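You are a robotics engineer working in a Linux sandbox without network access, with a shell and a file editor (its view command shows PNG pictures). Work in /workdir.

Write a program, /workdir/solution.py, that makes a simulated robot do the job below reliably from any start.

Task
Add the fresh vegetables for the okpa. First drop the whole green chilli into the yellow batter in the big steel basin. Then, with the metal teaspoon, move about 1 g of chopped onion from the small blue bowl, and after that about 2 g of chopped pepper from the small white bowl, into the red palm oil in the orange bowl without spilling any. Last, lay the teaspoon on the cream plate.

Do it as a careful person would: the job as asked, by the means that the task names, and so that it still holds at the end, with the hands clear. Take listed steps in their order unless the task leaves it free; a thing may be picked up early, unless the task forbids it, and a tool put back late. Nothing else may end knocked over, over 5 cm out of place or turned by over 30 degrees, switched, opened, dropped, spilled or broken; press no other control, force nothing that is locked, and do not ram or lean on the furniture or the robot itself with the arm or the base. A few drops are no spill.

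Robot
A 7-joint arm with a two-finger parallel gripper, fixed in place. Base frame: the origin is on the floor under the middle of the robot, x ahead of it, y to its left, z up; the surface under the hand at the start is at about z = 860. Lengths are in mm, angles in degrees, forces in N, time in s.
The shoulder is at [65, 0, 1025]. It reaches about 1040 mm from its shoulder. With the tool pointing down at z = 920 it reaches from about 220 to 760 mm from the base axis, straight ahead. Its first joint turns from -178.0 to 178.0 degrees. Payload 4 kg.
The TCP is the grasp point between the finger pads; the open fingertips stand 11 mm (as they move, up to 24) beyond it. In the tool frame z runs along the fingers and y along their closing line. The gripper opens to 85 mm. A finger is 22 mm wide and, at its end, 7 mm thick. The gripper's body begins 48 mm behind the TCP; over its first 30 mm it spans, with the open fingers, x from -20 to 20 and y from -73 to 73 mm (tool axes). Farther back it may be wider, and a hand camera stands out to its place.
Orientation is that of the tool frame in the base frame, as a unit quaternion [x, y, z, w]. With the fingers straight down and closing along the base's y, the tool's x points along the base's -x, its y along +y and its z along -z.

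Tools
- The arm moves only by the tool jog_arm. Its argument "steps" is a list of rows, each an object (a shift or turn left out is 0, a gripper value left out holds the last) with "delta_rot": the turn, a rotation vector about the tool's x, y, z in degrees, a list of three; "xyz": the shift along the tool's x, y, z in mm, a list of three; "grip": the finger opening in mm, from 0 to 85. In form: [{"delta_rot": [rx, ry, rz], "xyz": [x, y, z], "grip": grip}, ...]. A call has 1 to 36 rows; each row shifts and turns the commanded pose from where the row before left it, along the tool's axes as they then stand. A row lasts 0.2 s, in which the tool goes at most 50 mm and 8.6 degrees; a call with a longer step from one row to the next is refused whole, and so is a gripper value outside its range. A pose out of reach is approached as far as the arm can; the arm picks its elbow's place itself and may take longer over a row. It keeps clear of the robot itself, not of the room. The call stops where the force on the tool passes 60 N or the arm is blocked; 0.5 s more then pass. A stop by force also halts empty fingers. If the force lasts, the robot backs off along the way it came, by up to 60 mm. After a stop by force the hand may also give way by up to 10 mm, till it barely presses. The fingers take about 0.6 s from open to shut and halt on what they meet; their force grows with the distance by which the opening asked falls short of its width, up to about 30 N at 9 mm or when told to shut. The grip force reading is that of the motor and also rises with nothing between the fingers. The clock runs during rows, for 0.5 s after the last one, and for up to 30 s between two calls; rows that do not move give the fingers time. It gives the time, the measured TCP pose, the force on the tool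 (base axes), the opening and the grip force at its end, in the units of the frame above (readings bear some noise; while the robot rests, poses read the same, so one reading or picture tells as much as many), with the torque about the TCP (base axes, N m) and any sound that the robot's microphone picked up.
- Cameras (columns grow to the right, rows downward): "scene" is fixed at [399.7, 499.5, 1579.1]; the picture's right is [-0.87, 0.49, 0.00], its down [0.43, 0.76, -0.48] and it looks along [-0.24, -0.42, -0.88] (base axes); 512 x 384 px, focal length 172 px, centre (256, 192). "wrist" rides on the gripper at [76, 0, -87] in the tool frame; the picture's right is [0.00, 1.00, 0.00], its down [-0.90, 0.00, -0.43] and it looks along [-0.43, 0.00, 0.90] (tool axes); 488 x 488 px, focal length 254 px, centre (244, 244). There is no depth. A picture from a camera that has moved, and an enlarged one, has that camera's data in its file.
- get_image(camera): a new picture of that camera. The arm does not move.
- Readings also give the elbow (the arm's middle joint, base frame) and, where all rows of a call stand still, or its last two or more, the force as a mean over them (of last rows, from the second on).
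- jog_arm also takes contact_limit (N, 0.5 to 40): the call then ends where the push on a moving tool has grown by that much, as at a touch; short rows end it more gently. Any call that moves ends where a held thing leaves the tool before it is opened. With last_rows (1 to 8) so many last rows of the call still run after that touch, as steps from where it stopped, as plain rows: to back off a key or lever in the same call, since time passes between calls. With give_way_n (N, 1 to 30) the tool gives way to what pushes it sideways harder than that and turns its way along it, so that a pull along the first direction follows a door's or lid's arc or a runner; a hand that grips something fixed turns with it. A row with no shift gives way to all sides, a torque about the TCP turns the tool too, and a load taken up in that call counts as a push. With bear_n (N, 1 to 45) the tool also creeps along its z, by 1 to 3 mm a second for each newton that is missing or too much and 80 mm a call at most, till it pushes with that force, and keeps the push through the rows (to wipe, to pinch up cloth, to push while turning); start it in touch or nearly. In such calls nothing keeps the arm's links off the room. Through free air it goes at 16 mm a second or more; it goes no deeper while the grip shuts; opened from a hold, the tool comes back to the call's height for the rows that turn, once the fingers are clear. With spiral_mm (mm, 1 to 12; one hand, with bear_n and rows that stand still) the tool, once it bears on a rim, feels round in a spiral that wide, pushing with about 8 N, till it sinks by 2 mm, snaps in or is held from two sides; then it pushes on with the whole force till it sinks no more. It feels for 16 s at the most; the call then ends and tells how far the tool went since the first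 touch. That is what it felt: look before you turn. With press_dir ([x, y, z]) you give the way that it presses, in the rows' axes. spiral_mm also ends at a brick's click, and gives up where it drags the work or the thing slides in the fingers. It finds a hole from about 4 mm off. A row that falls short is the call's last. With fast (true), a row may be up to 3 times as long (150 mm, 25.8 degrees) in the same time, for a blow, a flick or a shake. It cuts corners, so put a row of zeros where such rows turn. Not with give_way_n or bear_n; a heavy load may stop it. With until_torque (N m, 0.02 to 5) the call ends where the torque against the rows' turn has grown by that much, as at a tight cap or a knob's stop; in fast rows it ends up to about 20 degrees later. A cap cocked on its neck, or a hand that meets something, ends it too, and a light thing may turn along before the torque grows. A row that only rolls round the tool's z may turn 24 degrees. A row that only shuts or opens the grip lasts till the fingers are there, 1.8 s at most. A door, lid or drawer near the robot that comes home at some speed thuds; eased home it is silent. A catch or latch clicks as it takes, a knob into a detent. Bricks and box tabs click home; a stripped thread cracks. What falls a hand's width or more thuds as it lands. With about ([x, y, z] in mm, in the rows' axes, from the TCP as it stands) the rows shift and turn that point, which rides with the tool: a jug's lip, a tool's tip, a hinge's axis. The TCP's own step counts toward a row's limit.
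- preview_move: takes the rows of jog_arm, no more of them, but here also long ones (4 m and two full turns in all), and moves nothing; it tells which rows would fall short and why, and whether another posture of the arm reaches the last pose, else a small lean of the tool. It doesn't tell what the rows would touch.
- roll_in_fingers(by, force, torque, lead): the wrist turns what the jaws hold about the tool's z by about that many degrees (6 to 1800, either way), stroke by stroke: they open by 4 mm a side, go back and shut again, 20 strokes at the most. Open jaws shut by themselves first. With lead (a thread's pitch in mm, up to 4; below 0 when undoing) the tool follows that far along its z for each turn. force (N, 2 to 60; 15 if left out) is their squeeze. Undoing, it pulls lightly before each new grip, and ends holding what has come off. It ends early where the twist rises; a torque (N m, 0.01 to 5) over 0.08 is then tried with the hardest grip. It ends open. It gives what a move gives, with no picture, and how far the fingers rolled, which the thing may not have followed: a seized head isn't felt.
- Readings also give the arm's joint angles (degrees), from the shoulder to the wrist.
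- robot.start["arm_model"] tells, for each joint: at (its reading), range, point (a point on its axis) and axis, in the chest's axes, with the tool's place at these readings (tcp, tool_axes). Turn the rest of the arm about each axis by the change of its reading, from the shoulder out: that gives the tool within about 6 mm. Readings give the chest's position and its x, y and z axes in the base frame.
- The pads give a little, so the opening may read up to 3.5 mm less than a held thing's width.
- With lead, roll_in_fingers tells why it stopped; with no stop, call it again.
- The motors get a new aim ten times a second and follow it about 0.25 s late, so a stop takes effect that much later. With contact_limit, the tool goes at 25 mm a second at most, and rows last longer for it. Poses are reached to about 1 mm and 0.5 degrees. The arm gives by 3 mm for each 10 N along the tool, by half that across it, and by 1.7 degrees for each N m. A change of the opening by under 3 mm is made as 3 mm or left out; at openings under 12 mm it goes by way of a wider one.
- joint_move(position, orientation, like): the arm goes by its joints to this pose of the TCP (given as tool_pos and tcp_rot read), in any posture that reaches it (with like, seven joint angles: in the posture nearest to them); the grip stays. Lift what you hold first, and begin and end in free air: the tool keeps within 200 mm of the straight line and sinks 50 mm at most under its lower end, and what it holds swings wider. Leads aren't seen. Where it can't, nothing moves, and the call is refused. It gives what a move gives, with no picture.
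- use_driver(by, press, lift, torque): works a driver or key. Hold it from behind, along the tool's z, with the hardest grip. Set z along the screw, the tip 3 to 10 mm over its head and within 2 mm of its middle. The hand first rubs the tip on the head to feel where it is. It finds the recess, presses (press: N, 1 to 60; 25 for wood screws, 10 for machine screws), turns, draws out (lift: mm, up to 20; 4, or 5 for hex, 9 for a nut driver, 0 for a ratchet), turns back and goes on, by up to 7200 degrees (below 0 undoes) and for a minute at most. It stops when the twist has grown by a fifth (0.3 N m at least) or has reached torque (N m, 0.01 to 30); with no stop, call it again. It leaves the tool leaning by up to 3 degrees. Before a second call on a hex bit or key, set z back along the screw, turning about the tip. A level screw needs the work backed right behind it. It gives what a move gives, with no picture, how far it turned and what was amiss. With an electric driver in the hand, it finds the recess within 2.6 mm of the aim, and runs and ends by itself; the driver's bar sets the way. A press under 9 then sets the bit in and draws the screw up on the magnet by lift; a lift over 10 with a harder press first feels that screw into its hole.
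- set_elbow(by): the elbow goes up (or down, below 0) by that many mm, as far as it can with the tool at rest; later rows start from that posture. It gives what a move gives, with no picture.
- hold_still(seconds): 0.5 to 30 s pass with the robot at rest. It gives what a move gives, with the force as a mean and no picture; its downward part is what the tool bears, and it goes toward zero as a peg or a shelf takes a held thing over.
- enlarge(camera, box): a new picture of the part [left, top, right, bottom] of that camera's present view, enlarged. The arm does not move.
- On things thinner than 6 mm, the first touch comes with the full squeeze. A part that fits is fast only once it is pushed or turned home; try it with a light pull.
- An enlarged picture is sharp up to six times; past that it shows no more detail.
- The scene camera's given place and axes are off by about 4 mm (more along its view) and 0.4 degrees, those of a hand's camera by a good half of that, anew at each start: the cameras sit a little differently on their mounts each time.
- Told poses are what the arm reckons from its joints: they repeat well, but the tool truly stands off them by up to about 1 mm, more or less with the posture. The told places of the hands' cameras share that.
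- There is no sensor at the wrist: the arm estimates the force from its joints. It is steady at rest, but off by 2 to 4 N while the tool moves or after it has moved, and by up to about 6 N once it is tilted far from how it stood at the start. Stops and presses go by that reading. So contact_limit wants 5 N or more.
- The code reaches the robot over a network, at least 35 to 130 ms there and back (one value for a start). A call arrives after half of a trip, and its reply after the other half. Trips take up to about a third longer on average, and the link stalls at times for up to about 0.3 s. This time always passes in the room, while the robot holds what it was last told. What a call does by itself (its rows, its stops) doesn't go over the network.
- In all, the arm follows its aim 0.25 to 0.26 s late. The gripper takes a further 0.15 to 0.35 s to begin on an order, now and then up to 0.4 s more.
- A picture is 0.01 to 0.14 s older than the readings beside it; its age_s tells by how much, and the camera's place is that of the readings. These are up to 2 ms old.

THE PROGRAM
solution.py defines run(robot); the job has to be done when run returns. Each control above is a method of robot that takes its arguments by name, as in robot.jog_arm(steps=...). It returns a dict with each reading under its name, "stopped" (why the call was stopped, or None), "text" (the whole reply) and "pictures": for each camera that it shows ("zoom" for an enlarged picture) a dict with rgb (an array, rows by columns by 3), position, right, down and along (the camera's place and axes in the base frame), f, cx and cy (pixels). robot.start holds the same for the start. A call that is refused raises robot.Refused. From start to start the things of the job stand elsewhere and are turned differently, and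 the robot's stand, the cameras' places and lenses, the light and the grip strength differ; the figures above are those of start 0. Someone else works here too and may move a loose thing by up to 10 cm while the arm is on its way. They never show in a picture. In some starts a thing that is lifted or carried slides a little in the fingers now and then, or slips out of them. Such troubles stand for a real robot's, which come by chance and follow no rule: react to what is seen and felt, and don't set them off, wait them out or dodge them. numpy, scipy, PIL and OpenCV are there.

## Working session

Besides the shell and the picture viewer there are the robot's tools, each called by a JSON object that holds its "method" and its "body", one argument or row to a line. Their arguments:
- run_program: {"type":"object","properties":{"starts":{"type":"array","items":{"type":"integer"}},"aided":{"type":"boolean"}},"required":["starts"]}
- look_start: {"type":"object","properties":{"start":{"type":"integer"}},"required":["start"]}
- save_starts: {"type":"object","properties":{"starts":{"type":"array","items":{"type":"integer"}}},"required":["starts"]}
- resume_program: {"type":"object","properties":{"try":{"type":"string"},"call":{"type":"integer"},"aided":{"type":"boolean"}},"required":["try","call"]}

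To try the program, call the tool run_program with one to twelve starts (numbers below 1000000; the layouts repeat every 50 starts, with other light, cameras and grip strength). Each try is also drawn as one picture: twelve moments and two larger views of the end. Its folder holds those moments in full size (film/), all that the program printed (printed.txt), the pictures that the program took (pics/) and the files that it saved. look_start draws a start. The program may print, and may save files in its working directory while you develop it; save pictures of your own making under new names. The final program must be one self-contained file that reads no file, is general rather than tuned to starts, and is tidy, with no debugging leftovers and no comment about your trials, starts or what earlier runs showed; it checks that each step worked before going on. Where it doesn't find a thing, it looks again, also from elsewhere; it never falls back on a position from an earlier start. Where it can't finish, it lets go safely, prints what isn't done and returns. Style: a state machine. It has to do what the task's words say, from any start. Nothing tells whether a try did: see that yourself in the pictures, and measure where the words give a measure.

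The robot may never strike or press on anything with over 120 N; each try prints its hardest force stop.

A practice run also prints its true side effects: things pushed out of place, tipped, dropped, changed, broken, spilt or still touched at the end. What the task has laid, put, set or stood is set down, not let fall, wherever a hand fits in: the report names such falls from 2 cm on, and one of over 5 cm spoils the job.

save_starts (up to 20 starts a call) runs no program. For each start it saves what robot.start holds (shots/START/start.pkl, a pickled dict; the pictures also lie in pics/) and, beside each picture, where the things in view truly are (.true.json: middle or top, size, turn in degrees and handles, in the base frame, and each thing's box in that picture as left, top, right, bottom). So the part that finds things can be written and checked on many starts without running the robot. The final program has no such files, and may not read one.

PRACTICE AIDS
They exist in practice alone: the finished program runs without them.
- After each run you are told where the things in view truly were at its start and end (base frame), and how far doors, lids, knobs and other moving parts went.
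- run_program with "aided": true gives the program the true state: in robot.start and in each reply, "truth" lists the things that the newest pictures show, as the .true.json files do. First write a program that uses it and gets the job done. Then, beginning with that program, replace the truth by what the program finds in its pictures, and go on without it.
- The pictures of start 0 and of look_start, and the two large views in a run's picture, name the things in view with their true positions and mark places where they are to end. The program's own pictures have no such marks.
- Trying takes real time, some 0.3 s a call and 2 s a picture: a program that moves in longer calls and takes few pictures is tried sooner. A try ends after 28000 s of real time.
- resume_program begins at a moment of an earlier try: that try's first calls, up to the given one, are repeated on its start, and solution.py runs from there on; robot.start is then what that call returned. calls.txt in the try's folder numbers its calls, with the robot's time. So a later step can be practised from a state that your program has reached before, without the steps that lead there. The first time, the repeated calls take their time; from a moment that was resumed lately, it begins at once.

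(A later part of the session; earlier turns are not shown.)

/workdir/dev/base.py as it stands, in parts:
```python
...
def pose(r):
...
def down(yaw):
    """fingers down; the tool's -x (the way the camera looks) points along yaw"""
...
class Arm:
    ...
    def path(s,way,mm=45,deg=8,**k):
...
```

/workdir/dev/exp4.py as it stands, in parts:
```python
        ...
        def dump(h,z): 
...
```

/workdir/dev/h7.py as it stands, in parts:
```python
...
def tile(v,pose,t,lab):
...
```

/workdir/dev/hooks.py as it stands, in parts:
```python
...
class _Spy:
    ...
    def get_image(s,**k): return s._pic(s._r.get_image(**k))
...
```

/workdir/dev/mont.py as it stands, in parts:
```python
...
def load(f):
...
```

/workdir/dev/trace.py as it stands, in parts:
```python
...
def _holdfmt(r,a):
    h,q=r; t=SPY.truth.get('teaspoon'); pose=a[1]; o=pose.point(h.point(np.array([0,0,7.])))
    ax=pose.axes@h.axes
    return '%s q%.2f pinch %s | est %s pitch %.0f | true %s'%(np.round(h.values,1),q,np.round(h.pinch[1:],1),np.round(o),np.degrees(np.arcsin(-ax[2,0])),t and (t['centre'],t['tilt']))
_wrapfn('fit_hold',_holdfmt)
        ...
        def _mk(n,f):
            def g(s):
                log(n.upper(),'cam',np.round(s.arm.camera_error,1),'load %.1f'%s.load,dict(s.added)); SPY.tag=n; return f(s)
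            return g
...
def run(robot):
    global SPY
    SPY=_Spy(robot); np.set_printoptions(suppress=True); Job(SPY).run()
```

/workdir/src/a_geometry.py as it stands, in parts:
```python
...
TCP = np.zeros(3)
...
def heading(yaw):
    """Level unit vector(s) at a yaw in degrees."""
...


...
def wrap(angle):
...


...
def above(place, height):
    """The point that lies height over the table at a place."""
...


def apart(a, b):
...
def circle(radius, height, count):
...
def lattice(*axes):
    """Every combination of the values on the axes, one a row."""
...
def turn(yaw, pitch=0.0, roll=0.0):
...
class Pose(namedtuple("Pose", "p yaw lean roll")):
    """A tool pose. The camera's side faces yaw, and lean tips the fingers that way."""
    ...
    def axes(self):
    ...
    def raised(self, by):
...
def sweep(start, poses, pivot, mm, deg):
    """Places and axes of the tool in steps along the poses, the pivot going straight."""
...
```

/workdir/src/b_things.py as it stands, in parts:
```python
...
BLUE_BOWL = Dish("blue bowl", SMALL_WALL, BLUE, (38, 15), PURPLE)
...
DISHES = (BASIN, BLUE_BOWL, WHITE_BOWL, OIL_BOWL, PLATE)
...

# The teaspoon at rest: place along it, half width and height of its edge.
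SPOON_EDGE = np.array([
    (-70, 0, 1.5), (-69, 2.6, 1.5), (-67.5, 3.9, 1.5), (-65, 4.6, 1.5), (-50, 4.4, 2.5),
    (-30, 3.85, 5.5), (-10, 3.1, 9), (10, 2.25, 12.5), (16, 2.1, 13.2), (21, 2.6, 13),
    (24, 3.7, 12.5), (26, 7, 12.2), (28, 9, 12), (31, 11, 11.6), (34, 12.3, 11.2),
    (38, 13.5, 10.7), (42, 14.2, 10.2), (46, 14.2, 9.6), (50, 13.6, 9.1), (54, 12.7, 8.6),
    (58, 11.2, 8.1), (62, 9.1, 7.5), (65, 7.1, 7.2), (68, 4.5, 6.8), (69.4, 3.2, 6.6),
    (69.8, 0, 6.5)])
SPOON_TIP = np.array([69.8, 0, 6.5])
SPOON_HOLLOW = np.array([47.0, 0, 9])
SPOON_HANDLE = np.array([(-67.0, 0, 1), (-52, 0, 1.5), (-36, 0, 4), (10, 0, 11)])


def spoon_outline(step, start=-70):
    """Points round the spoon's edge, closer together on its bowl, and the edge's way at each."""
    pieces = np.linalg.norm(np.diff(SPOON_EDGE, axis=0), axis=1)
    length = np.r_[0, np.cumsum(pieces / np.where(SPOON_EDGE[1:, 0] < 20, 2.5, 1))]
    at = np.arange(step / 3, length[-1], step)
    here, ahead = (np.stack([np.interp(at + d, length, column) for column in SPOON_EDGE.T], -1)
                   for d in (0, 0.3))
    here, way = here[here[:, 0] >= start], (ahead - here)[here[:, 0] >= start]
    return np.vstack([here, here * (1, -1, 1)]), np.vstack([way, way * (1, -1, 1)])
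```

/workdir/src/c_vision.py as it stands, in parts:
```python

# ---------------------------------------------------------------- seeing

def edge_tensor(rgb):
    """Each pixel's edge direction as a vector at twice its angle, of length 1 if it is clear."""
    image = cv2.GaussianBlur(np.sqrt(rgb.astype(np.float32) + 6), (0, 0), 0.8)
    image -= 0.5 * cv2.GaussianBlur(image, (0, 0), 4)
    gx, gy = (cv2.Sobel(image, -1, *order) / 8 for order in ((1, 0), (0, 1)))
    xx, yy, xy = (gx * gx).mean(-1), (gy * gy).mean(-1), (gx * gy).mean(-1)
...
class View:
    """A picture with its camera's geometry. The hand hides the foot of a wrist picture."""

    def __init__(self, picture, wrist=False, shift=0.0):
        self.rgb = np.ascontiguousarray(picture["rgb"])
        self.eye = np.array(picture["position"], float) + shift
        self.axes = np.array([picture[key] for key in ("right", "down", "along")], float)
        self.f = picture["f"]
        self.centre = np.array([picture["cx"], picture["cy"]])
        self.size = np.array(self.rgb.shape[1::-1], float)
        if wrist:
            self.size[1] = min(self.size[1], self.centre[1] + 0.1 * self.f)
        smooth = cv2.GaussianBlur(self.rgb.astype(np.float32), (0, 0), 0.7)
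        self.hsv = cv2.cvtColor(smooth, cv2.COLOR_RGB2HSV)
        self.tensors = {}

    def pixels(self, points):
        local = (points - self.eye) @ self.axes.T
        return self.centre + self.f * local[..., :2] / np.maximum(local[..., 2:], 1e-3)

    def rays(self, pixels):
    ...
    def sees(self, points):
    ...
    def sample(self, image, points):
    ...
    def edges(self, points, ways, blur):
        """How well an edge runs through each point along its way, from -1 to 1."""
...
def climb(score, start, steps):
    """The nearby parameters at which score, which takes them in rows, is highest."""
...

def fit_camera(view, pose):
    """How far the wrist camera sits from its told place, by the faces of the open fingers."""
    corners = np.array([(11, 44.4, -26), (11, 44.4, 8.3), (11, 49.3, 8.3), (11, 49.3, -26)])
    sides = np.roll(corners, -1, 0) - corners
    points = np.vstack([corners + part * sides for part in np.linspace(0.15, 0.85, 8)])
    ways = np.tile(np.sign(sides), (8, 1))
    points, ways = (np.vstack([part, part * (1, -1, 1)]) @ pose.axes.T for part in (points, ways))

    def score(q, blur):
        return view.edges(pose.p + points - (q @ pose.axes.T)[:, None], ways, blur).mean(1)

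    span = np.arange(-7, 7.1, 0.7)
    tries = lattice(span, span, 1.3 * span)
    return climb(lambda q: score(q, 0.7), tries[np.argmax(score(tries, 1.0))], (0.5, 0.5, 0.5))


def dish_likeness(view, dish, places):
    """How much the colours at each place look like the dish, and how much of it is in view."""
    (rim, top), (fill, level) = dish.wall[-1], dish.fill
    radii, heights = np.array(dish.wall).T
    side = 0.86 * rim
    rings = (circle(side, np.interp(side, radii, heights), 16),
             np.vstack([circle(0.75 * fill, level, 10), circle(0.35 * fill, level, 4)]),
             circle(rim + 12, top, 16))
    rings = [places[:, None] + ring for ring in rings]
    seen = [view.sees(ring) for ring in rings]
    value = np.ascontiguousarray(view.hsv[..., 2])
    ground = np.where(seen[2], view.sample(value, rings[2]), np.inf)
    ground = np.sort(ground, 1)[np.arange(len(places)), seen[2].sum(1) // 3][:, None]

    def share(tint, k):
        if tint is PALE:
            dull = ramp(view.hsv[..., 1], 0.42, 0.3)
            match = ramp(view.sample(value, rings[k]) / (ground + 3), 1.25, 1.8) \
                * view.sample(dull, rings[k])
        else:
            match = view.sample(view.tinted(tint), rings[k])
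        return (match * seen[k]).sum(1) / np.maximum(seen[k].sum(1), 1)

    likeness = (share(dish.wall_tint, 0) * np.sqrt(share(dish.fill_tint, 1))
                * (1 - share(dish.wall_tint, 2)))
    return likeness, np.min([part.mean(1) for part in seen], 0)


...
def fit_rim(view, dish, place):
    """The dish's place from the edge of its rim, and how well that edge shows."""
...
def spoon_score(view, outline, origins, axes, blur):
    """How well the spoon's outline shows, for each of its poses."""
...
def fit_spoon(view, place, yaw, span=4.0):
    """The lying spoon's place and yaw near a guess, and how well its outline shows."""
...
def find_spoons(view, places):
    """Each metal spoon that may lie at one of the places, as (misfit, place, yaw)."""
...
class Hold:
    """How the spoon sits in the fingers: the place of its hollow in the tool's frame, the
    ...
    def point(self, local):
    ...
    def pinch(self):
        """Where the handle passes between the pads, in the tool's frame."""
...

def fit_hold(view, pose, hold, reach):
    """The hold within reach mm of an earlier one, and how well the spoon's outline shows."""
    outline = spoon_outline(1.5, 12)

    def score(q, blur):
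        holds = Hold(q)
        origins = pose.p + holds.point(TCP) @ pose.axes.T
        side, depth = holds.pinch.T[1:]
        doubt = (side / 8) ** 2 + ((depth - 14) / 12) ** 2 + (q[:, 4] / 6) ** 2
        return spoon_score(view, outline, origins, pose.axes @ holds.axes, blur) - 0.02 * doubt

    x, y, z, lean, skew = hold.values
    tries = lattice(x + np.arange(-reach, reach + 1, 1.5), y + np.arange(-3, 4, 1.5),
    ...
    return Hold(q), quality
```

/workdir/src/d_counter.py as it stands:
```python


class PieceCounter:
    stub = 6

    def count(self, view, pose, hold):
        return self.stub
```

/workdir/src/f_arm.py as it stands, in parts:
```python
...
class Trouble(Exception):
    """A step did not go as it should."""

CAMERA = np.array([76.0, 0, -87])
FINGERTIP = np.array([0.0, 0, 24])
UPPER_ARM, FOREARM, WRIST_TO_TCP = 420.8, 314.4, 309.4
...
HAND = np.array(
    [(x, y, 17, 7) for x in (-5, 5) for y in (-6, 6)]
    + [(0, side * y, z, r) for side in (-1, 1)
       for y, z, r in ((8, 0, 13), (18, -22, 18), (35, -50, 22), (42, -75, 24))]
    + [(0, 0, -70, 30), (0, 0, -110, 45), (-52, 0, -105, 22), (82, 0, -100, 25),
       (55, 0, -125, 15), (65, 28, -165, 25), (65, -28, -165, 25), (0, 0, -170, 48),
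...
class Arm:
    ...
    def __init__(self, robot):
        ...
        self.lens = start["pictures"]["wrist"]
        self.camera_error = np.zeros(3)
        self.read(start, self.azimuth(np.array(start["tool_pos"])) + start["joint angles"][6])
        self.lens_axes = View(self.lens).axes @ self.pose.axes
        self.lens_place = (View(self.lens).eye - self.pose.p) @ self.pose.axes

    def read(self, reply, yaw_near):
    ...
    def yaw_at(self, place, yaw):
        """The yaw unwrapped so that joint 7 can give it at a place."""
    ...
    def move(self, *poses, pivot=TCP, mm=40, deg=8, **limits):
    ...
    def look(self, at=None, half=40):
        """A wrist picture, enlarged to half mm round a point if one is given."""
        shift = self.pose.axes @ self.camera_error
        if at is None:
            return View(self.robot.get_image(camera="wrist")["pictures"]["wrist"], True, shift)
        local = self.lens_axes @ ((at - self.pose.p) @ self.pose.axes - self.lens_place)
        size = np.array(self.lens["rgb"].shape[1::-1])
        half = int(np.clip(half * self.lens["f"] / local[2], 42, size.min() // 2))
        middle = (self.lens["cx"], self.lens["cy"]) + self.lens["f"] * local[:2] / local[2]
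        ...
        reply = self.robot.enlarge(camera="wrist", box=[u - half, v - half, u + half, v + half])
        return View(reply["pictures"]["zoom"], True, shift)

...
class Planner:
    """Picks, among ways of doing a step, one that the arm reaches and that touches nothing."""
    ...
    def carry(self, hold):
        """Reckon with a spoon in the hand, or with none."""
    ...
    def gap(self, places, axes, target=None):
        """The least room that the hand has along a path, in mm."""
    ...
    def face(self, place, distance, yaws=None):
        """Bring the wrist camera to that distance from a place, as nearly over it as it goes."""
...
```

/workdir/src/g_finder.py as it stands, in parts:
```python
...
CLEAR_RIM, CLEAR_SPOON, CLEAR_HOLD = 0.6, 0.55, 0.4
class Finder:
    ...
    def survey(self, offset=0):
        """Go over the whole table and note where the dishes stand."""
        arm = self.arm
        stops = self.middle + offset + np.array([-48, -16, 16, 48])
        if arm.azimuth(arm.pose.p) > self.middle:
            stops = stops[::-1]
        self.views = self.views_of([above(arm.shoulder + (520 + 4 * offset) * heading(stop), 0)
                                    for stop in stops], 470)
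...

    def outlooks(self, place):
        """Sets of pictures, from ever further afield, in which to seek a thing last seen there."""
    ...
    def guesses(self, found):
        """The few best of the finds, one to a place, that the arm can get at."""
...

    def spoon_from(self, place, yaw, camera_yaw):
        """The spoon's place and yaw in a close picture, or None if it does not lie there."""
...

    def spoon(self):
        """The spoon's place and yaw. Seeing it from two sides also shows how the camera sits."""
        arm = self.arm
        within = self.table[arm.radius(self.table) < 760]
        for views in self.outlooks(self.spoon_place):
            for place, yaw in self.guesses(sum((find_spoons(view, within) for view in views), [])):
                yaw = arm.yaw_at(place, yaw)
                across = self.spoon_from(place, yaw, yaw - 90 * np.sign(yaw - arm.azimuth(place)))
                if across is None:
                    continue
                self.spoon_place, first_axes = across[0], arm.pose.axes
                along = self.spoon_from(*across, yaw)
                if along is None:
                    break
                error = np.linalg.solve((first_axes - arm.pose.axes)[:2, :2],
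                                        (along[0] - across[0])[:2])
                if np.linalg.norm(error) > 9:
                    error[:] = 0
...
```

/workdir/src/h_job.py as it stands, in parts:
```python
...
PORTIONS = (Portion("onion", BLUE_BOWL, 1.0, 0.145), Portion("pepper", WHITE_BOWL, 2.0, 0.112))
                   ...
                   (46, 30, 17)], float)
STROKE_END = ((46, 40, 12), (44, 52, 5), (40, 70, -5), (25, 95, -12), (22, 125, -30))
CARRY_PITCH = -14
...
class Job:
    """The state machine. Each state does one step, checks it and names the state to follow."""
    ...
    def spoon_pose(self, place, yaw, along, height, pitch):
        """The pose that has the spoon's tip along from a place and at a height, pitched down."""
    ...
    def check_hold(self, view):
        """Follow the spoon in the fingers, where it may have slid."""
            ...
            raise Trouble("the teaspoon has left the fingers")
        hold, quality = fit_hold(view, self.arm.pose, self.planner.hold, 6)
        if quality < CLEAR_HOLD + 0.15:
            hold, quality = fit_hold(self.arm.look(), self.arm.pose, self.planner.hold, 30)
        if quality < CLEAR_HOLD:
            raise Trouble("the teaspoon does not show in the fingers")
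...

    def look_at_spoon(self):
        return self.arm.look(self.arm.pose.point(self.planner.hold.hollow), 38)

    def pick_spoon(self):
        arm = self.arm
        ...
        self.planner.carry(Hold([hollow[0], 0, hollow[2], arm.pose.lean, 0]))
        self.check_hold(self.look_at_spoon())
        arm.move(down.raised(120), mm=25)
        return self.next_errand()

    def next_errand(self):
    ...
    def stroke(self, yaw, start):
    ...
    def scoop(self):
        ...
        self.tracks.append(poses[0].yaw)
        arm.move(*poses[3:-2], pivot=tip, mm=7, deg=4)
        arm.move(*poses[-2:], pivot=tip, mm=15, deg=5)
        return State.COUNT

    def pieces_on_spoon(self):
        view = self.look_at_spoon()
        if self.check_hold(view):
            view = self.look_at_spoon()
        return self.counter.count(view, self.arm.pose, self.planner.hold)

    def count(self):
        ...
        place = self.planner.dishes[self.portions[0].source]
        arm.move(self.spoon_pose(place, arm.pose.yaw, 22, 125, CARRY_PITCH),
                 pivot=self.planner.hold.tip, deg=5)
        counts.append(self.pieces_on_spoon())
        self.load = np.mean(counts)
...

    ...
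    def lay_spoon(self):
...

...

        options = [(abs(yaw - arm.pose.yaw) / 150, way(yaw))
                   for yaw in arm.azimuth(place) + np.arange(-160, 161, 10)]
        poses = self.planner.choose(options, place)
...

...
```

```bash
cd /workdir && python - <<'E'
def sub(f,a,b):
    s=open(f).read(); assert s.count(a)==1,(f,a,s.count(a)); open(f,'w').write(s.replace(a,b))
sub('src/c_vision.py','''    """A picture with its camera's geometry. The hand hides the foot of a wrist picture."""

    def __init__(self, picture, wrist=False, shift=0.0):
        self.rgb = np.ascontiguousarray(picture["rgb"])
        self.eye = np.array(picture["position"], float) + shift
        self.axes = np.array([picture[key] for key in ("right", "down", "along")], float)
        self.f = picture["f"]
        self.centre = np.array([picture["cx"], picture["cy"]])
        self.size = np.array(self.rgb.shape[1::-1], float)
        if wrist:
            self.size[1] = min(self.size[1], self.centre[1] + 0.1 * self.f)
''','''    """A picture with its camera's geometry. That of the wrist camera follows from the tool's
    pose and the camera's mount, and the hand hides the foot of its picture."""

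    def __init__(self, picture, pose=None, mount=None):
        self.rgb = np.ascontiguousarray(picture["rgb"])
        self.f = picture["f"]
        self.centre = np.array([picture["cx"], picture["cy"]])
        self.size = np.array(self.rgb.shape[1::-1], float)
        self.pose = pose
        if pose is None:
            self.eye = np.array(picture["position"], float)
            self.axes = np.array([picture[key] for key in ("right", "down", "along")], float)
        else:
            self.eye, self.axes = pose.point(mount.place), mount.axes @ pose.axes.T
            self.size[1] = min(self.size[1], self.centre[1] + 0.1 * self.f)
''')
s=open('src/c_vision.py').read()
a=s.index('def fit_camera'); b=s.index('def dish_likeness')
s=s[:a]+'''def fit_mount(picture, pose):
    """The wrist camera's place and axes on the tool, by the faces of the wide open fingers."""
    view = View(picture)
    corners = np.array([(11, 44.4, -26), (11, 44.4, 8.3), (11, 49.3, 8.3), (11, 49.3, -26)])
    sides = np.roll(corners, -1, 0) - corners
    points = np.vstack([corners + part * sides for part in np.linspace(0.15, 0.85, 8)])
    ways = np.tile(np.sign(sides), (8, 1))
    points, ways = (np.vstack([part, part * (1, -1, 1)]) for part in (points, ways))

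    def score(q, blur):
        seen = view.eye + (points - q[:, None]) @ pose.axes.T
        return view.edges(seen, ways @ pose.axes.T, blur).mean(1)

    span = np.arange(-6, 6.1, 0.6)
    tries = CAMERA + lattice(span, span, 1.5 * span)
    place, quality = climb(lambda q: score(q, 0.7), tries[np.argmax(score(tries, 1))], (0.5,) * 3)
    return Mount(place if quality > 0.5 else CAMERA, view.axes @ pose.axes)


'''+s[b:]
s=s.replace('''# ---------------------------------------------------------------- seeing

''','''# ---------------------------------------------------------------- seeing

CAMERA = np.array([76.0, 0, -87])
Mount = namedtuple("Mount", "place axes")


''')
open('src/c_vision.py','w').write(s)
sub('src/f_arm.py','CAMERA = np.array([76.0, 0, -87])\n','')
sub('src/f_arm.py','''        self.camera_error = np.zeros(3)
''','')
sub('src/f_arm.py','''        self.lens_axes = View(self.lens).axes @ self.pose.axes
        self.lens_place = (View(self.lens).eye - self.pose.p) @ self.pose.axes
''','''        self.mount = fit_mount(self.lens, self.pose)
''')
sub('src/f_arm.py','''        shift = self.pose.axes @ self.camera_error
        if at is None:
            return View(self.robot.get_image(camera="wrist")["pictures"]["wrist"], True, shift)
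        local = self.lens_axes @ ((at - self.pose.p) @ self.pose.axes - self.lens_place)
''','''        if at is None:
            reply = self.robot.get_image(camera="wrist")
            return View(reply["pictures"]["wrist"], self.pose, self.mount)
        local = self.mount.axes @ ((at - self.pose.p) @ self.pose.axes - self.mount.place)
''')
sub('src/f_arm.py','View(reply["pictures"]["zoom"], True, shift)','View(reply["pictures"]["zoom"], self.pose, self.mount)')
E
cat > dev/load.py <<'E'
import glob,pickle,json,time,sys
for _f in sorted(glob.glob('/workdir/src/[a-z]_*.py')): exec(compile(open(_f).read(),_f,'exec'))
np.set_printoptions(suppress=True,linewidth=200)
def truth(i):
    T={}
    for c in ('scene','wrist'):
        for t in json.load(open(f'/workdir/shots/{i}/pics/000_{c}.true.json'))['things']: T[t['name']]=t
    return T
def start(i): return pickle.load(open(f'/workdir/shots/{i}/start.pkl','rb'))
def topose(p,q):
    y,pi,r=Rotation.from_quat(q).as_euler('ZYX',degrees=True); return Pose(np.array(p,float),y,-pi,wrap(r-180))
def mount_of(run):
    import os
    if os.path.exists(run+'/mount.pkl'): return Mount(*pickle.load(open(run+'/mount.pkl','rb')))
    s=start(int(run.rstrip('/').split('start')[-1])); return fit_mount(s['pictures']['wrist'],topose(s['tool_pos'],s['tcp_rot']))
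def shots(run,tags=None):
    """the pictures of a run: dicts with view, truth, tag, pose"""
    out=[]; m=mount_of(run)
    pngs=[f for f in sorted(glob.glob(run+'/pics/*.png'),key=lambda f:int(f.split('/')[-1].split('_')[0])) if '/000_' not in f]
    for f,g in zip(pngs,sorted(glob.glob(run+'/v*.pkl'),key=lambda f:int(f.split('/v')[-1][:-4]))):
        d=pickle.load(open(g,'rb'))
        if tags and d['tag'] not in tags: continue
        d['pic']['rgb']=cv2.imread(f)[...,::-1]; d['file']=f; d['n']=int(g.split('/v')[-1][:-4])
        d['pose']=topose(d['p'],d['q']); d['zoom']='zoom' in f; d['scene']='scene' in f
        d['view']=View(d['pic']) if d['scene'] else View(d['pic'],d['pose'],m); d['T']={t['name']:t for t in d['truth'] or []}
        d['R']=d['pose'].axes; d['p']=np.array(d['p']); out.append(d)
    return out
def sheet(tiles,cols,name='dev/m.png'):
    tiles=list(tiles)
    while len(tiles)%cols: tiles.append(tiles[0]*0)
    cv2.imwrite(name,np.vstack([np.hstack(tiles[i:i+cols]) for i in range(0,len(tiles),cols)]))
E
cat > dev/h8.py <<'E'
exec(open('/workdir/dev/load.py').read())
for run in ['runs/023_start3','runs/020_start1']+sorted(glob.glob('runs/021_*')):
    S=[d for d in shots(run) if not d['scene']]; T={}; er=[[],[]]; sp=[]
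    for d in S: T.update(d['T'])
    dl=np.array([d['pic']['position']-d['pose'].point(CAMERA) for d in S])
    for d in S:
        for k,v in enumerate((View(d['pic']),d['view'])):
            for dish in DISHES[1:]:
                if dish.name not in d['T']: continue
                c=above(d['T'][dish.name]['centre'],0)
                if d['view'].sees(c+circle(dish.wall[-1][0],50,12)).mean()>0.7 and apart(c,v.eye)<250:
                    p,q=fit_rim(v,dish,c)
                    if q>0.7: er[k].append(apart(p,c))
        if d['tag']=='teaspoon' and d['zoom']:
            t=d['T']['teaspoon']; c=above(t['centre'],0); p,y,q=fit_spoon(d['view'],c,t['yaw'],8); sp.append(((p-c)@turn(y))[:2].round(1))
    print(run[-8:],'told-tool',dl.mean(0).round(1),'sd',dl.std(0).round(1),'dish err told %.1f new %.1f n%d'%(np.mean(er[0]),np.mean(er[1]),len(er[1])),*sp)
E
python dev/h8.py
```

```text
3_start3 told-tool [ 1.7 -0.8 -0.3] sd [0.3 0.4 0.3] dish err told 2.4 new 1.5 n20
0_start1 told-tool [ 2.3 -0.9 -0.3] sd [0.2 0.2 0.2] dish err told 2.6 new 1.1 n3 [-0.   0.2] [0.6 0.1]
_start13 told-tool [ 0.1 -2.8 -0.7] sd [0.8 0.8 0.4] dish err told 8.1 new 1.1 n4 [ 0.8 -0.4] [ 1.  -0.4]
_start17 told-tool [-1.4 -1.8 -0.1] sd [0.2 0.3 0.1] dish err told 2.9 new 1.3 n4 [ 0.9 -0.1] [0.3 0.8]
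_start18 told-tool [ 1.8  0.3 -0.4] sd [0.4 0.3 0.3] dish err told 8.0 new 3.8 n5 [ 2.6 -0.8] [ 2.4 -0.7]
_start19 told-tool [ 1.9  0.3 -0.4] sd [0.3 0.3 0.3] dish err told 1.3 new 1.2 n5 [1.5 0.6] [0.9 0.7]
_start24 told-tool [-1.7  1.2 -0.6] sd [0.2 0.1 0.2] dish err told 2.5 new 1.2 n4
_start27 told-tool [-0.6  2.  -0.2] sd [0.5 0.5 0.3] dish err told 2.7 new 1.9 n4 [-0.7  1.3] [ 1.2 -0.2]
1_start3 told-tool [ 1.9 -0.9 -0.3] sd [0.3 0.5 0.2] dish err told 2.1 new 2.8 n5 [ 0.3 -0.9] [1.5 0.6]
_start30 told-tool [ 0.6  1.7 -0.3] sd [0.1 0.2 0.2] dish err told 1.4 new 1.6 n5 [1.9 0. ] [1.6 0.4]
1_start8 told-tool [ 0.4 -1.8 -0.4] sd [0.2 0.3 0.5] dish err told 2.0 new 1.6 n4 [ 1.7 -0.4] [1.4 0.8]
```

```bash
cd /workdir && cat > dev/h9.py <<'E'
exec(open('/workdir/dev/load.py').read())
us=np.arange(76,-76,-0.2); ws=np.arange(-18,18.01,0.2)
G=lattice(us,ws,[0]); G[:,2]=np.interp(G[:,0],SPOON_EDGE[:,0],SPOON_EDGE[:,2])
def rect(v,o,A): return v.sample(v.rgb,(o+G@A.T).reshape(len(us),len(ws),3))[...,::-1].astype(float)
def grad(im):
    im=np.sqrt(im+6).astype(np.float32); g=np.sqrt((cv2.Sobel(im,-1,1,0)**2+cv2.Sobel(im,-1,0,1)**2).mean(-1)); return g/(g+1.5)
A=[];B=[]
for run in ['runs/020_start1']+sorted(glob.glob('runs/021_*')):
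    for d in shots(run,['teaspoon']):
        if d['zoom']:
            t=d['T']['teaspoon']; p,y,q=fit_spoon(d['view'],above(t['centre'],0),t['yaw'],8); A.append(rect(d['view'],p-1.2*heading(y),turn(y)))
for d in shots('runs/023_start3'):
    if 48<d['n']<94 and not d['zoom']:
        pose=d['pose']; h,q=fit_hold(d['view'],pose,Hold([54,0,28,12,0]),3)
        h=Hold([0,0,0,11.5,h.values[4]*0]); h=Hold([*(np.array([6.8,-0.4,20.9])-h.point(np.array([0,0,7.]))),11.5,0])
        B.append(rect(d['view'],pose.point(h.point(TCP)),pose.axes@h.axes))
print(h.values)
T=[]
for X in (A,B):
    m=np.mean(X,0); g=np.mean([grad(x) for x in X],0)
    for im in ((255*(m/255)**0.7).astype(np.uint8),cv2.cvtColor((g*300).clip(0,255).astype(np.uint8),cv2.COLOR_GRAY2BGR)):
        for u,w,z in SPOON_EDGE: cv2.circle(im,(int((w+18)*5),int((76-u)*5)),1,(0,255,0),-1)
        T.append(im)
    c=g[:,80:101].mean(1); print('tip',us[np.argmax(c[:50])].round(1),'end',us[-60+np.argmax(c[-60:])].round(1))
    print(' '.join('%g:%.1f'%(u,(ws[90:][np.argmax((g[k,90:]+g[k,90::-1])*(abs(ws[90:]-w)<1.6))])) for u,w,z in SPOON_EDGE for k in [np.argmin(abs(us-u))]))
sheet(T,4)
E
python dev/h9.py
```

```text
[53.25519699 -0.4        28.31044351 11.5         0.        ]
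tip 70.2 end -69.8
-70:1.0 -69:2.8 -67.5:3.8 -65:4.6 -50:4.2 -30:3.8 -10:2.8 10:2.0 16:2.0 21:2.4 24:3.0 26:5.6 28:7.8 31:10.2 34:11.8 38:13.2 42:14.2 46:14.4 50:14.2 54:13.4 58:12.0 62:10.6 65:5.6 68:4.0 69.4:1.8 69.8:1.2
tip 67.0 end -70.0
-70:1.0 -69:3.0 -67.5:3.4 -65:6.2 -50:4.6 -30:3.2 -10:2.2 10:1.2 16:1.0 21:2.4 24:3.0 26:5.6 28:7.6 31:9.6 34:11.4 38:12.4 42:13.0 46:13.4 50:13.6 54:13.0 58:11.4 62:7.8 65:6.2 68:4.4 69.4:1.8 69.8:-0.0
```

View /workdir/dev/m.png

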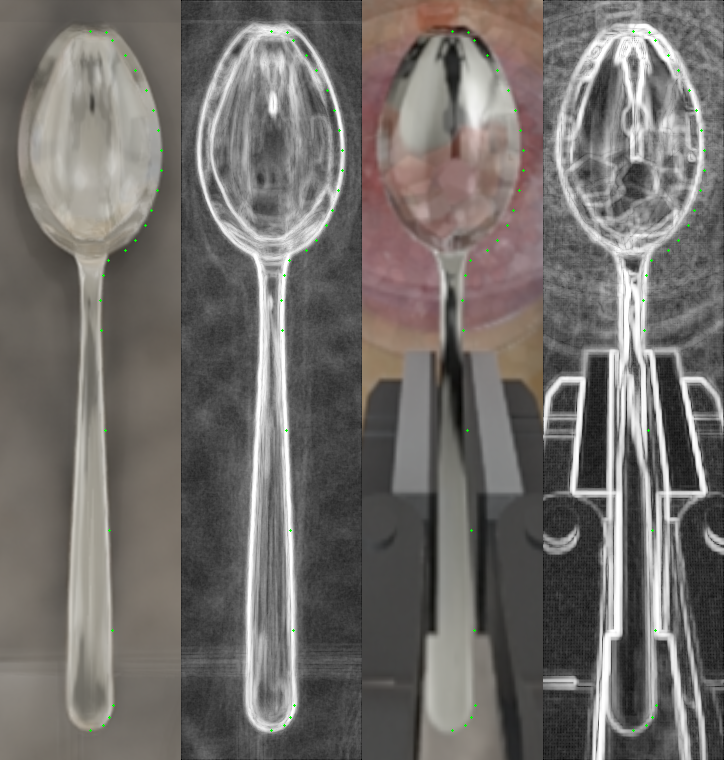

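```bash
cd /workdir && python - <<'E'
s=open('src/b_things.py').read()
a=s.index('# The teaspoon at rest')
s=s[:a]+'''# The teaspoon at rest: place along it, half width and height of its edge.
SPOON_EDGE = np.array([
    (-70, 0, 1.5), (-69, 2.8, 1.5), (-67.5, 3.9, 1.5), (-65, 4.6, 1.5), (-50, 4.3, 2.5),
    (-30, 3.75, 5.5), (-10, 2.85, 9), (10, 2.1, 12.5), (17, 2.05, 13.2), (21, 2.4, 13),
    (25.1, 3.4, 12.5), (26.1, 5.6, 12.3), (27.1, 7.25, 12.2), (29.2, 9.2, 12), (32.3, 11.15, 11.6),
    (35.3, 12.5, 11.2), (39.4, 13.75, 10.7), (43.5, 14.3, 10.2), (47.6, 14.35, 9.6),
    (51.7, 13.85, 9.1), (55.8, 12.7, 8.6), (59.8, 11.25, 8.1), (63.9, 9.3, 7.5), (67, 7.05, 7.2),
    (69, 5, 6.8), (70.1, 3.5, 6.6), (70.3, 0, 6.5)])
SPOON_TIP = np.array([70.3, 0, 6.5])
SPOON_HOLLOW = np.array([47.0, 0, 9])
SPOON_HANDLE = np.array([(-67.0, 0, 1), (-52, 0, 1.5), (-36, 0, 4), (10, 0, 11)])


def spoon_outline(step):
    """Points round the spoon's edge, closest together at its ends, and the edge's way at each."""
    pieces = np.linalg.norm(np.diff(SPOON_EDGE, axis=0), axis=1)
    length = np.r_[0, np.cumsum(pieces * np.interp(SPOON_EDGE[1:, 0], (-65, -50, 17, 25, 67, 70),
                                                   (2, 0.3, 0.3, 1, 1, 1.5)))]
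    at = np.arange(step / 3, length[-1], step)
    here, ahead = (np.stack([np.interp(at + d, length, column) for column in SPOON_EDGE.T], -1)
                   for d in (0, 0.3))
    way = (ahead - here) / np.linalg.norm(ahead - here, axis=1, keepdims=True)
    return np.vstack([here, here * (1, -1, 1)]), np.vstack([way, way * (1, -1, 1)])
'''
open('src/b_things.py','w').write(s)
s=open('src/c_vision.py').read()
a=s.index('def fit_hold')
s=s[:a]+'''def fit_hold(view, hold, reach):
    """The hold within reach mm of an earlier one, and how well the spoon's outline shows."""
    outline = spoon_outline(1.5)

    def score(q, blur):
        holds = Hold(q)
        origins = view.pose.p + holds.point(TCP) @ view.pose.axes.T
        side, depth = holds.pinch.T[1:]
        doubt = (side / 2) ** 2 + ((depth - 15) / 10) ** 2 + (q[:, 4] / 8) ** 2
        return spoon_score(view, outline, origins, view.pose.axes @ holds.axes, blur) - doubt / 50

    x, y, z, lean, _ = hold.values
    tries = lattice(x + np.arange(-reach, reach + 1, 1.5), y + np.arange(-3, 4, 1.5),
                    z + np.arange(-reach, reach + 1, 3), lean + np.arange(-reach, reach + 1, 3))
    tries = np.c_[tries, -np.degrees(tries[:, 1] / tries[:, 0])]
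    tries = tries[abs(Hold(tries).pinch[:, 2] - 10) < 16]
    tries = [hold.values, *tries[np.argsort(-score(tries, 0.8))[:3]]]
    fits = [climb(lambda q: score(q, 0.3), q, (0.7, 0.7, 2, 2, 1)) for q in tries]
    q, quality = max(fits, key=lambda fit: fit[1])
    return Hold(q), quality
'''
open('src/c_vision.py','w').write(s)
E
cat > dev/h10.py <<'E'
exec(open('/workdir/dev/load.py').read())
for run in sys.argv[1:]:
  h=Hold([54,0,28,12,0])
  for d in shots(run):
    t=d['T'].get('teaspoon'); pose=d['pose']
    if d['zoom'] or not t or np.linalg.norm(t['centre']-d['p'])>50: continue
    t0=time.time(); h,q=fit_hold(d['view'],h,9)
    cen=(t['centre']-pose.p)@pose.axes
    print(d['n'],h.values.round(1),'q%.2f'%q,'pinch',h.pinch[1:].round(1),'centre err',(h.point(np.array([0,0,7.]))-cen).round(1),'tilt %d/%d'%(abs(pose.lean-h.lean),t['tilt']),'%.1fs'%(time.time()-t0))
E
python dev/h10.py runs/023_start3
```

```text
49 [54.3  0.3 30.5 13.1  0.2] q0.67 pinch [ 0.4 18.7] centre err [1.2 1.1 0.8] tilt 2/4 0.2s
56 [54.5  0.2 30.1 13.   0.3] q0.64 pinch [ 0.4 18.4] centre err [1.3 1.2 1.2] tilt 17/19 0.2s
59 [54.3  0.1 28.3 12.   0.4] q0.73 pinch [ 0.5 17.6] centre err [1.9 1.4 0.2] tilt 21/22 0.2s
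65 [54.1  0.1 29.8 13.1  0.2] q0.69 pinch [ 0.3 18.1] centre err [ 0.9  0.8 -0.2] tilt 1/2 0.2s
72 [54.4  0.2 27.7 11.8  0.3] q0.72 pinch [ 0.5 17.1] centre err [ 1.3  1.2 -0.8] tilt 13/14 0.2s
78 [54.1  0.3 29.5 12.8 -0.1] q0.70 pinch [ 0.2 18. ] centre err [1.7 0.8 0.2] tilt 0/2 0.2s
83 [54.2  0.4 30.3 13.  -0. ] q0.68 pinch [ 0.3 18.6] centre err [0.6 0.9 0.4] tilt 38/40 0.2s
86 [54.   0.3 30.5 13.2 -0.1] q0.62 pinch [ 0.2 18.6] centre err [1.  1.1 0.2] tilt 10/12 0.2s
89 [55.1  0.5 28.1 17.   0.1] q0.62 pinch [ 0.5 12.4] centre err [ 2.6  0.7 -5. ] tilt 7/13 0.2s
95 [54.4  0.4 29.5 13.1 -0.1] q0.65 pinch [ 0.3 17.8] centre err [0.6 1.  0. ] tilt 5/4 0.2s
96 [54.5  0.4 29.8 13.2 -0.1] q0.66 pinch [ 0.3 17.9] centre err [0.6 1.  0.2] tilt 5/4 0.2s
99 [54.5  0.5 29.2 12.8 -0.2] q0.68 pinch [ 0.3 17.7] centre err [ 1.4  1.6 -0.1] tilt 7/9 0.2s
102 [54.4  0.5 29.1 12.7 -0.2] q0.71 pinch [ 0.3 17.7] centre err [0.8 0.8 0.3] tilt 7/9 0.2s
103 [54.4  0.5 29.1 12.7 -0.2] q0.69 pinch [ 0.3 17.7] centre err [0.8 0.8 0.3] tilt 7/9 0.3s
108 [54.7  0.5 28.8 12.5 -0.2] q0.69 pinch [ 0.4 17.6] centre err [ 1.9  1.  -0.2] tilt 37/38 0.2s
111 [54.4  0.5 29.2 12.7 -0.2] q0.67 pinch [ 0.3 17.8] centre err [ 0.8  0.9 -0. ] tilt 21/23 0.2s
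114 [54.3  0.5 28.  11.8 -0. ] q0.76 pinch [ 0.5 17.5] centre err [ 1.5  1.1 -1. ] tilt 23/23 0.2s
117 [54.3  0.5 28.  11.9 -0.2] q0.75 pinch [ 0.3 17.4] centre err [ 1.5  1.5 -0.9] tilt 17/18 0.2s
```

```bash
cd /workdir && cat > dev/g1.py <<'E'
exec(open('/workdir/dev/load.py').read())
class A: 
    def radius(s,p): return 0*p[...,0]
pl=Planner(A()); place=np.array([0,0,860.]); pl.dishes={BLUE_BOWL:place}
class J(Job):
    def __init__(s): s.planner=pl; s.portions=list(PORTIONS)
j=J()
def slid(back,pitch,deep):
    h=Hold([53.3,0,28.3,11.5,0]); p=h.pinch; loc=SPOON_HOLLOW+h.axes.T@(p-h.hollow)+(back,0,0.17*back)
    g=Hold([0,0,0,11.5+pitch,0]); return Hold([*(p-(0,0,deep)-g.point(loc)),11.5+pitch,0])
for args in [(0,0,0),(-5,0,0),(5,0,0),(10,0,0),(10,10,0),(10,10,5),(15,15,5),(20,20,8),(0,15,0),(0,-5,0)]:
    h=slid(*args); pl.carry(h); full=pl.balls; o=''
    for start in (0,11,23):
        P=j.stroke(0,start); w=sweep(P[0],P,h.tip,3,2); G=[]
        for k in range(len(full)):
            pl.balls=np.vstack([full[k],HAND[-1]]); G.append(pl.gap(*w))
        k=np.argsort(G)[:2]; o+=' | '+' '.join('%d:%.1f'%(i,G[i]) for i in k)
    print(args,h.values.round(0),o)
print(len(HAND))
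E
python dev/g1.py; cat > dev/v2.py <<'E'
exec(open('/workdir/dev/load.py').read())
S=[d for d in shots(sys.argv[1],sys.argv[2].split(',')) if d['zoom']]
sheet([cv2.putText(cv2.resize(d['pic']['rgb'][...,::-1],(230,230),interpolation=cv2.INTER_AREA),str(d['n']),(3,15),0,.5,(0,255,255)) for d in S],6)
E
python dev/v2.py runs/023_start3 count,pour
```

```text
(0, 0, 0) [53. -0. 28. 12.  0.]  | 24:5.7 0:6.9 | 24:5.7 0:8.8 | 24:5.7 0:10.9
(-5, 0, 0) [58. -0. 28. 12.  0.]  | 24:5.7 0:7.2 | 24:5.7 0:7.2 | 24:5.7 0:7.6
(5, 0, 0) [48.  0. 28. 12.  0.]  | 24:5.7 0:7.1 | 24:5.7 0:11.4 | 24:5.7 0:14.5
(10, 0, 0) [43.  0. 28. 12.  0.]  | 24:5.7 0:9.0 | 24:5.7 0:14.5 | 24:5.7 23:15.5
(10, 10, 0) [41. -0. 35. 22.  0.]  | 24:5.7 0:8.2 | 24:5.7 0:13.8 | 24:5.7 23:15.5
(10, 10, 5) [41. -0. 30. 22.  0.]  | 0:4.3 1:4.3 | 24:5.7 0:10.4 | 24:5.7 0:14.9
(15, 15, 5) [34. -0. 32. 26.  0.]  | 24:5.7 0:6.4 | 24:5.7 0:13.4 | 24:5.7 23:15.5
(20, 20, 8) [28. -0. 30. 32.  0.]  | 24:5.7 0:7.6 | 24:5.7 0:14.9 | 24:5.7 23:15.5
(0, 15, 0) [49. -0. 42. 26.  0.]  | 0:5.6 1:5.6 | 24:5.7 0:7.5 | 24:5.7 0:9.9
(0, -5, 0) [54.  0. 24.  6.  0.]  | 24:5.7 0:7.3 | 24:5.7 0:9.2 | 24:5.7 0:11.3
22
```

View /workdir/dev/m.png

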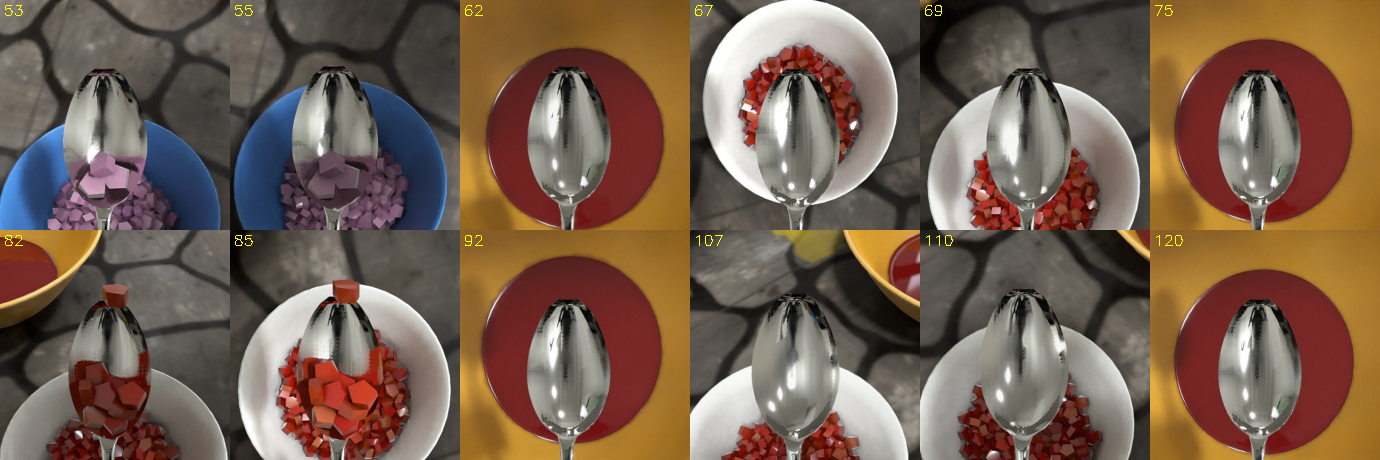

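```bash
cd /workdir && cat > dev/v1.py <<'E'
exec(open('/workdir/dev/load.py').read())
T=[]
for run,ks in (('runs/018_start2',(0,1,2)),('runs/018_start3',(0,1,5))):
    for k in ks:
        for j in range(6):
            r=pickle.load(open(f'{run}/s{k}_{j}.pkl','rb')); T.append(cv2.resize(r['pictures']['zoom']['rgb'][10:460,120:400,::-1],(118,190),interpolation=cv2.INTER_AREA))
sheet([cv2.resize(t,None,fx=1,fy=1) for t in T],12)
E
python dev/v1.py
```

```text
(no output)
```

View /workdir/dev/m.png

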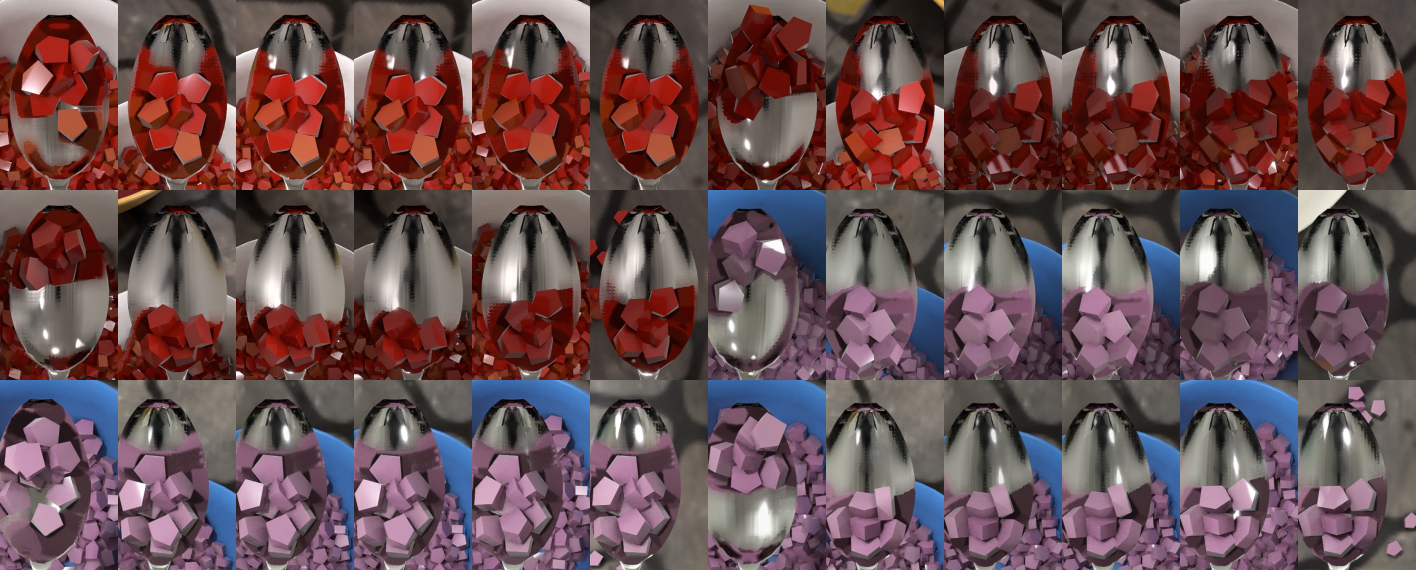

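```bash
cd /workdir && python - <<'E'
def sub(f,a,b):
    s=open(f).read(); assert s.count(a)==1,(f,a,s.count(a)); open(f,'w').write(s.replace(a,b))
sub('src/c_vision.py','''        doubt = (side / 2) ** 2 + ((depth - 15) / 10) ** 2 + (q[:, 4] / 8) ** 2
''','''        change = (((q - hold.values) / (3, 6, 4, 3, 6)) ** 2).sum(1)
        doubt = ((side / 2) ** 2 + ((depth - 15) / 10) ** 2 + (q[:, 4] / 8) ** 2
                 + 2 * change / (1 + change))
''')
s=open('src/g_finder.py').read()
a=s.index('    def spoon_from')
s=s[:a]+'''    def spoon(self):
        """The metal spoon's place and yaw, seen from close by."""
        arm = self.arm
        within = self.table[arm.radius(self.table) < 760]
        for views in self.outlooks(self.spoon_place):
            for guess, yaw in self.guesses(sum((find_spoons(view, within) for view in views), [])):
                yaw = arm.yaw_at(guess, yaw)
                self.planner.face(guess, 240, [yaw])
                place, yaw, quality = fit_spoon(arm.look(guess, 90), guess, yaw, 10)
                if quality > CLEAR_SPOON:
                    self.spoon_place = place
                    return place, yaw
                if self.spoon_place is None:
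                    self.spoon_place = guess
                    return self.spoon()
        raise Trouble("the teaspoon was not found")
'''
open('src/g_finder.py','w').write(s)
f='src/h_job.py'
sub(f,'(25, 95, -12), (22, 125, -30))','(25, 100, -12))')
sub(f,'''        hold, quality = fit_hold(view, self.arm.pose, self.planner.hold, 6)
        if quality < CLEAR_HOLD + 0.15:
            hold, quality = fit_hold(self.arm.look(), self.arm.pose, self.planner.hold, 30)
''','''        hold, quality = fit_hold(view, self.planner.hold, 9)
        if quality < CLEAR_HOLD + 0.15:
            hold, quality = fit_hold(view, self.planner.hold, 27)
''')
sub(f,'''    def look_at_spoon(self):
        return self.arm.look(self.arm.pose.point(self.planner.hold.hollow), 38)

''','')
sub(f,'''        self.check_hold(self.look_at_spoon())
        arm.move(down.raised(120), mm=25)
''','''        arm.move(down.raised(120), mm=25)
        self.check_hold(arm.look())
''')
sub(f,'''        arm.move(*poses[3:-2], pivot=tip, mm=7, deg=4)
        arm.move(*poses[-2:], pivot=tip, mm=15, deg=5)
''','''        arm.move(*poses[3:], pivot=tip, mm=7, deg=4)
''')
sub(f,'''        view = self.look_at_spoon()
        if self.check_hold(view):
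            view = self.look_at_spoon()
        return self.counter.count(view, self.arm.pose, self.planner.hold)
''','''        arm = self.arm
        self.check_hold(arm.look())
        hold = self.planner.hold
        return self.counter.count(arm.look(arm.pose.point(hold.hollow), 38), hold)
''')
sub(f,'''        arm.move(self.spoon_pose(place, arm.pose.yaw, 22, 125, CARRY_PITCH),
                 pivot=self.planner.hold.tip, deg=5)
''','''        arm.move(*(self.spoon_pose(place, arm.pose.yaw, 22, 125, pitch)
                   for pitch in (-32, -32, CARRY_PITCH)), pivot=self.planner.hold.tip, mm=15, deg=5)
''')
sub(f,'''        options = [(abs(yaw - arm.pose.yaw) / 150, way(yaw))
''','''        options = [(abs(yaw - arm.pose.yaw) / 150, way(yaw)[:2])
''')
sub('src/d_counter.py','view, pose, hold','view, hold')
sub('dev/trace.py','pose=a[1]','pose=a[0].pose')
sub('dev/trace.py',"'cam',np.round(s.arm.camera_error,1),","")
sub('dev/trace.py',"Job(SPY).run()","j=Job(SPY); _pk.dump(tuple(j.arm.mount),open('mount.pkl','wb')); j.run()")
sub('dev/trace.py',"""    return '%s q%.2f pinch %s | est %s pitch %.0f | true %s'%(np.round(h.values,1),q,np.round(h.pinch[1:],1),np.round(o),np.degrees(np.arcsin(-ax[2,0])),t and (t['centre'],t['tilt']))""",
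"""    return '#%d %s q%.2f depth %.0f | err %s pitch %.0f/%s'%(SPY.n,np.round(h.values).astype(int),q,h.pinch[2],t and np.round((o-t['centre'])@pose.axes).astype(int),np.degrees(np.arcsin(-ax[2,0])),t and t['tilt'])""")
E
dev/build.sh dev/hooks.py dev/trace.py
```

```text
1125 solution.py
```

{"method": "run_program", "body": {
  "starts": [1,4],
  "aided": true
}}

```text
start 1: the program ran to its end; ended at 192 s after 128 calls; force stops 0; side effects: none; picture: runs/024_start1/film.png
truly, at the start (base frame, mm): chilli pepper middle [442.0, 294.0, 866.0], turned 95.0 degrees; steel basin middle [805.0, -40.0, 910.0], turned 81.0 degrees; teaspoon middle [367.0, -66.0, 867.0], turned 118.0 degrees; blue bowl middle [544.0, 148.0, 884.0], turned -101.0 degrees; orange bowl middle [500.0, -240.0, 893.0], turned -90.0 degrees; white bowl middle [549.0, -32.0, 884.0], turned -93.0 degrees; cream plate middle [359.0, -467.0, 879.0], turned 0.0 degrees
truly, at the end (base frame, mm): steel basin middle [805.0, -40.0, 910.0], turned 81.0 degrees; teaspoon middle [361.0, -464.0, 877.0], turned -95.0 degrees; blue bowl middle [544.0, 148.0, 884.0], turned -101.0 degrees; orange bowl middle [500.0, -240.0, 893.0], turned -90.0 degrees; white bowl middle [549.0, -32.0, 884.0], turned -93.0 degrees; cream plate middle [359.0, -467.0, 879.0], turned 0.0 degrees; kettle lid middle [697.0, -461.0, 1004.0], turned 71.0 degrees; aluminium kettle middle [710.0, -422.0, 986.0], turned 71.0 degrees; pink spoon middle [370.0, -745.0, 867.0], turned -90.0 degrees
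truly, parts that move: top counter drawer slides from 0 (shut) to 475 (open) mm: 0 at the start, 0 to 0 on the way, 0 at the end; second counter drawer slides from 0 (shut) to 475 (open) mm: 0 at the start, 0 to 0 on the way, 0 at the end; left counter cupboard door turns from 0 (shut) to 108 (open) degrees: 0 at the start, 0 to 0 on the way, 0 at the end
True {'onion': np.float64(6.0), 'pepper': np.float64(18.0)} True

start 4: the program ran to its end; ended at 84 s after 75 calls; force stops 0; side effects: none; picture: runs/024_start4/film.png
truly, at the start (base frame, mm): chilli pepper middle [449.0, 601.0, 866.0], turned -51.0 degrees; steel basin middle [672.0, 491.0, 910.0], turned -45.0 degrees; teaspoon middle [347.0, 168.0, 867.0], turned -41.0 degrees; blue bowl middle [336.0, 404.0, 884.0], turned -122.0 degrees; orange bowl middle [594.0, 184.0, 893.0], turned -45.0 degrees; white bowl middle [450.0, 304.0, 884.0], turned -143.0 degrees; cream plate middle [691.0, -111.0, 879.0], turned 97.0 degrees
truly, at the end (base frame, mm): chilli pepper middle [501.0, 656.0, 866.0], turned -46.0 degrees; steel basin middle [672.0, 491.0, 910.0], turned -45.0 degrees; teaspoon middle [347.0, 168.0, 867.0], turned -41.0 degrees; orange bowl middle [594.0, 184.0, 893.0], turned -45.0 degrees; white bowl middle [450.0, 304.0, 884.0], turned -143.0 degrees; cream plate middle [691.0, -111.0, 879.0], turned 97.0 degrees; small green bowl middle [346.0, 714.0, 878.0], turned -45.0 degrees; wrapped seasoning cube middle [275.0, 764.0, 865.0], turned -33.0 degrees; okpa tin middle [99.0, 764.0, 891.0], turned -45.0 degrees
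PICK_CHILLI: the fingers missed the chilli
PICK_CHILLI: the fingers missed the chilli
PICK_CHILLI: the fingers missed the chilli
PICK_CHILLI: the fingers missed the chilli
False {} False
```

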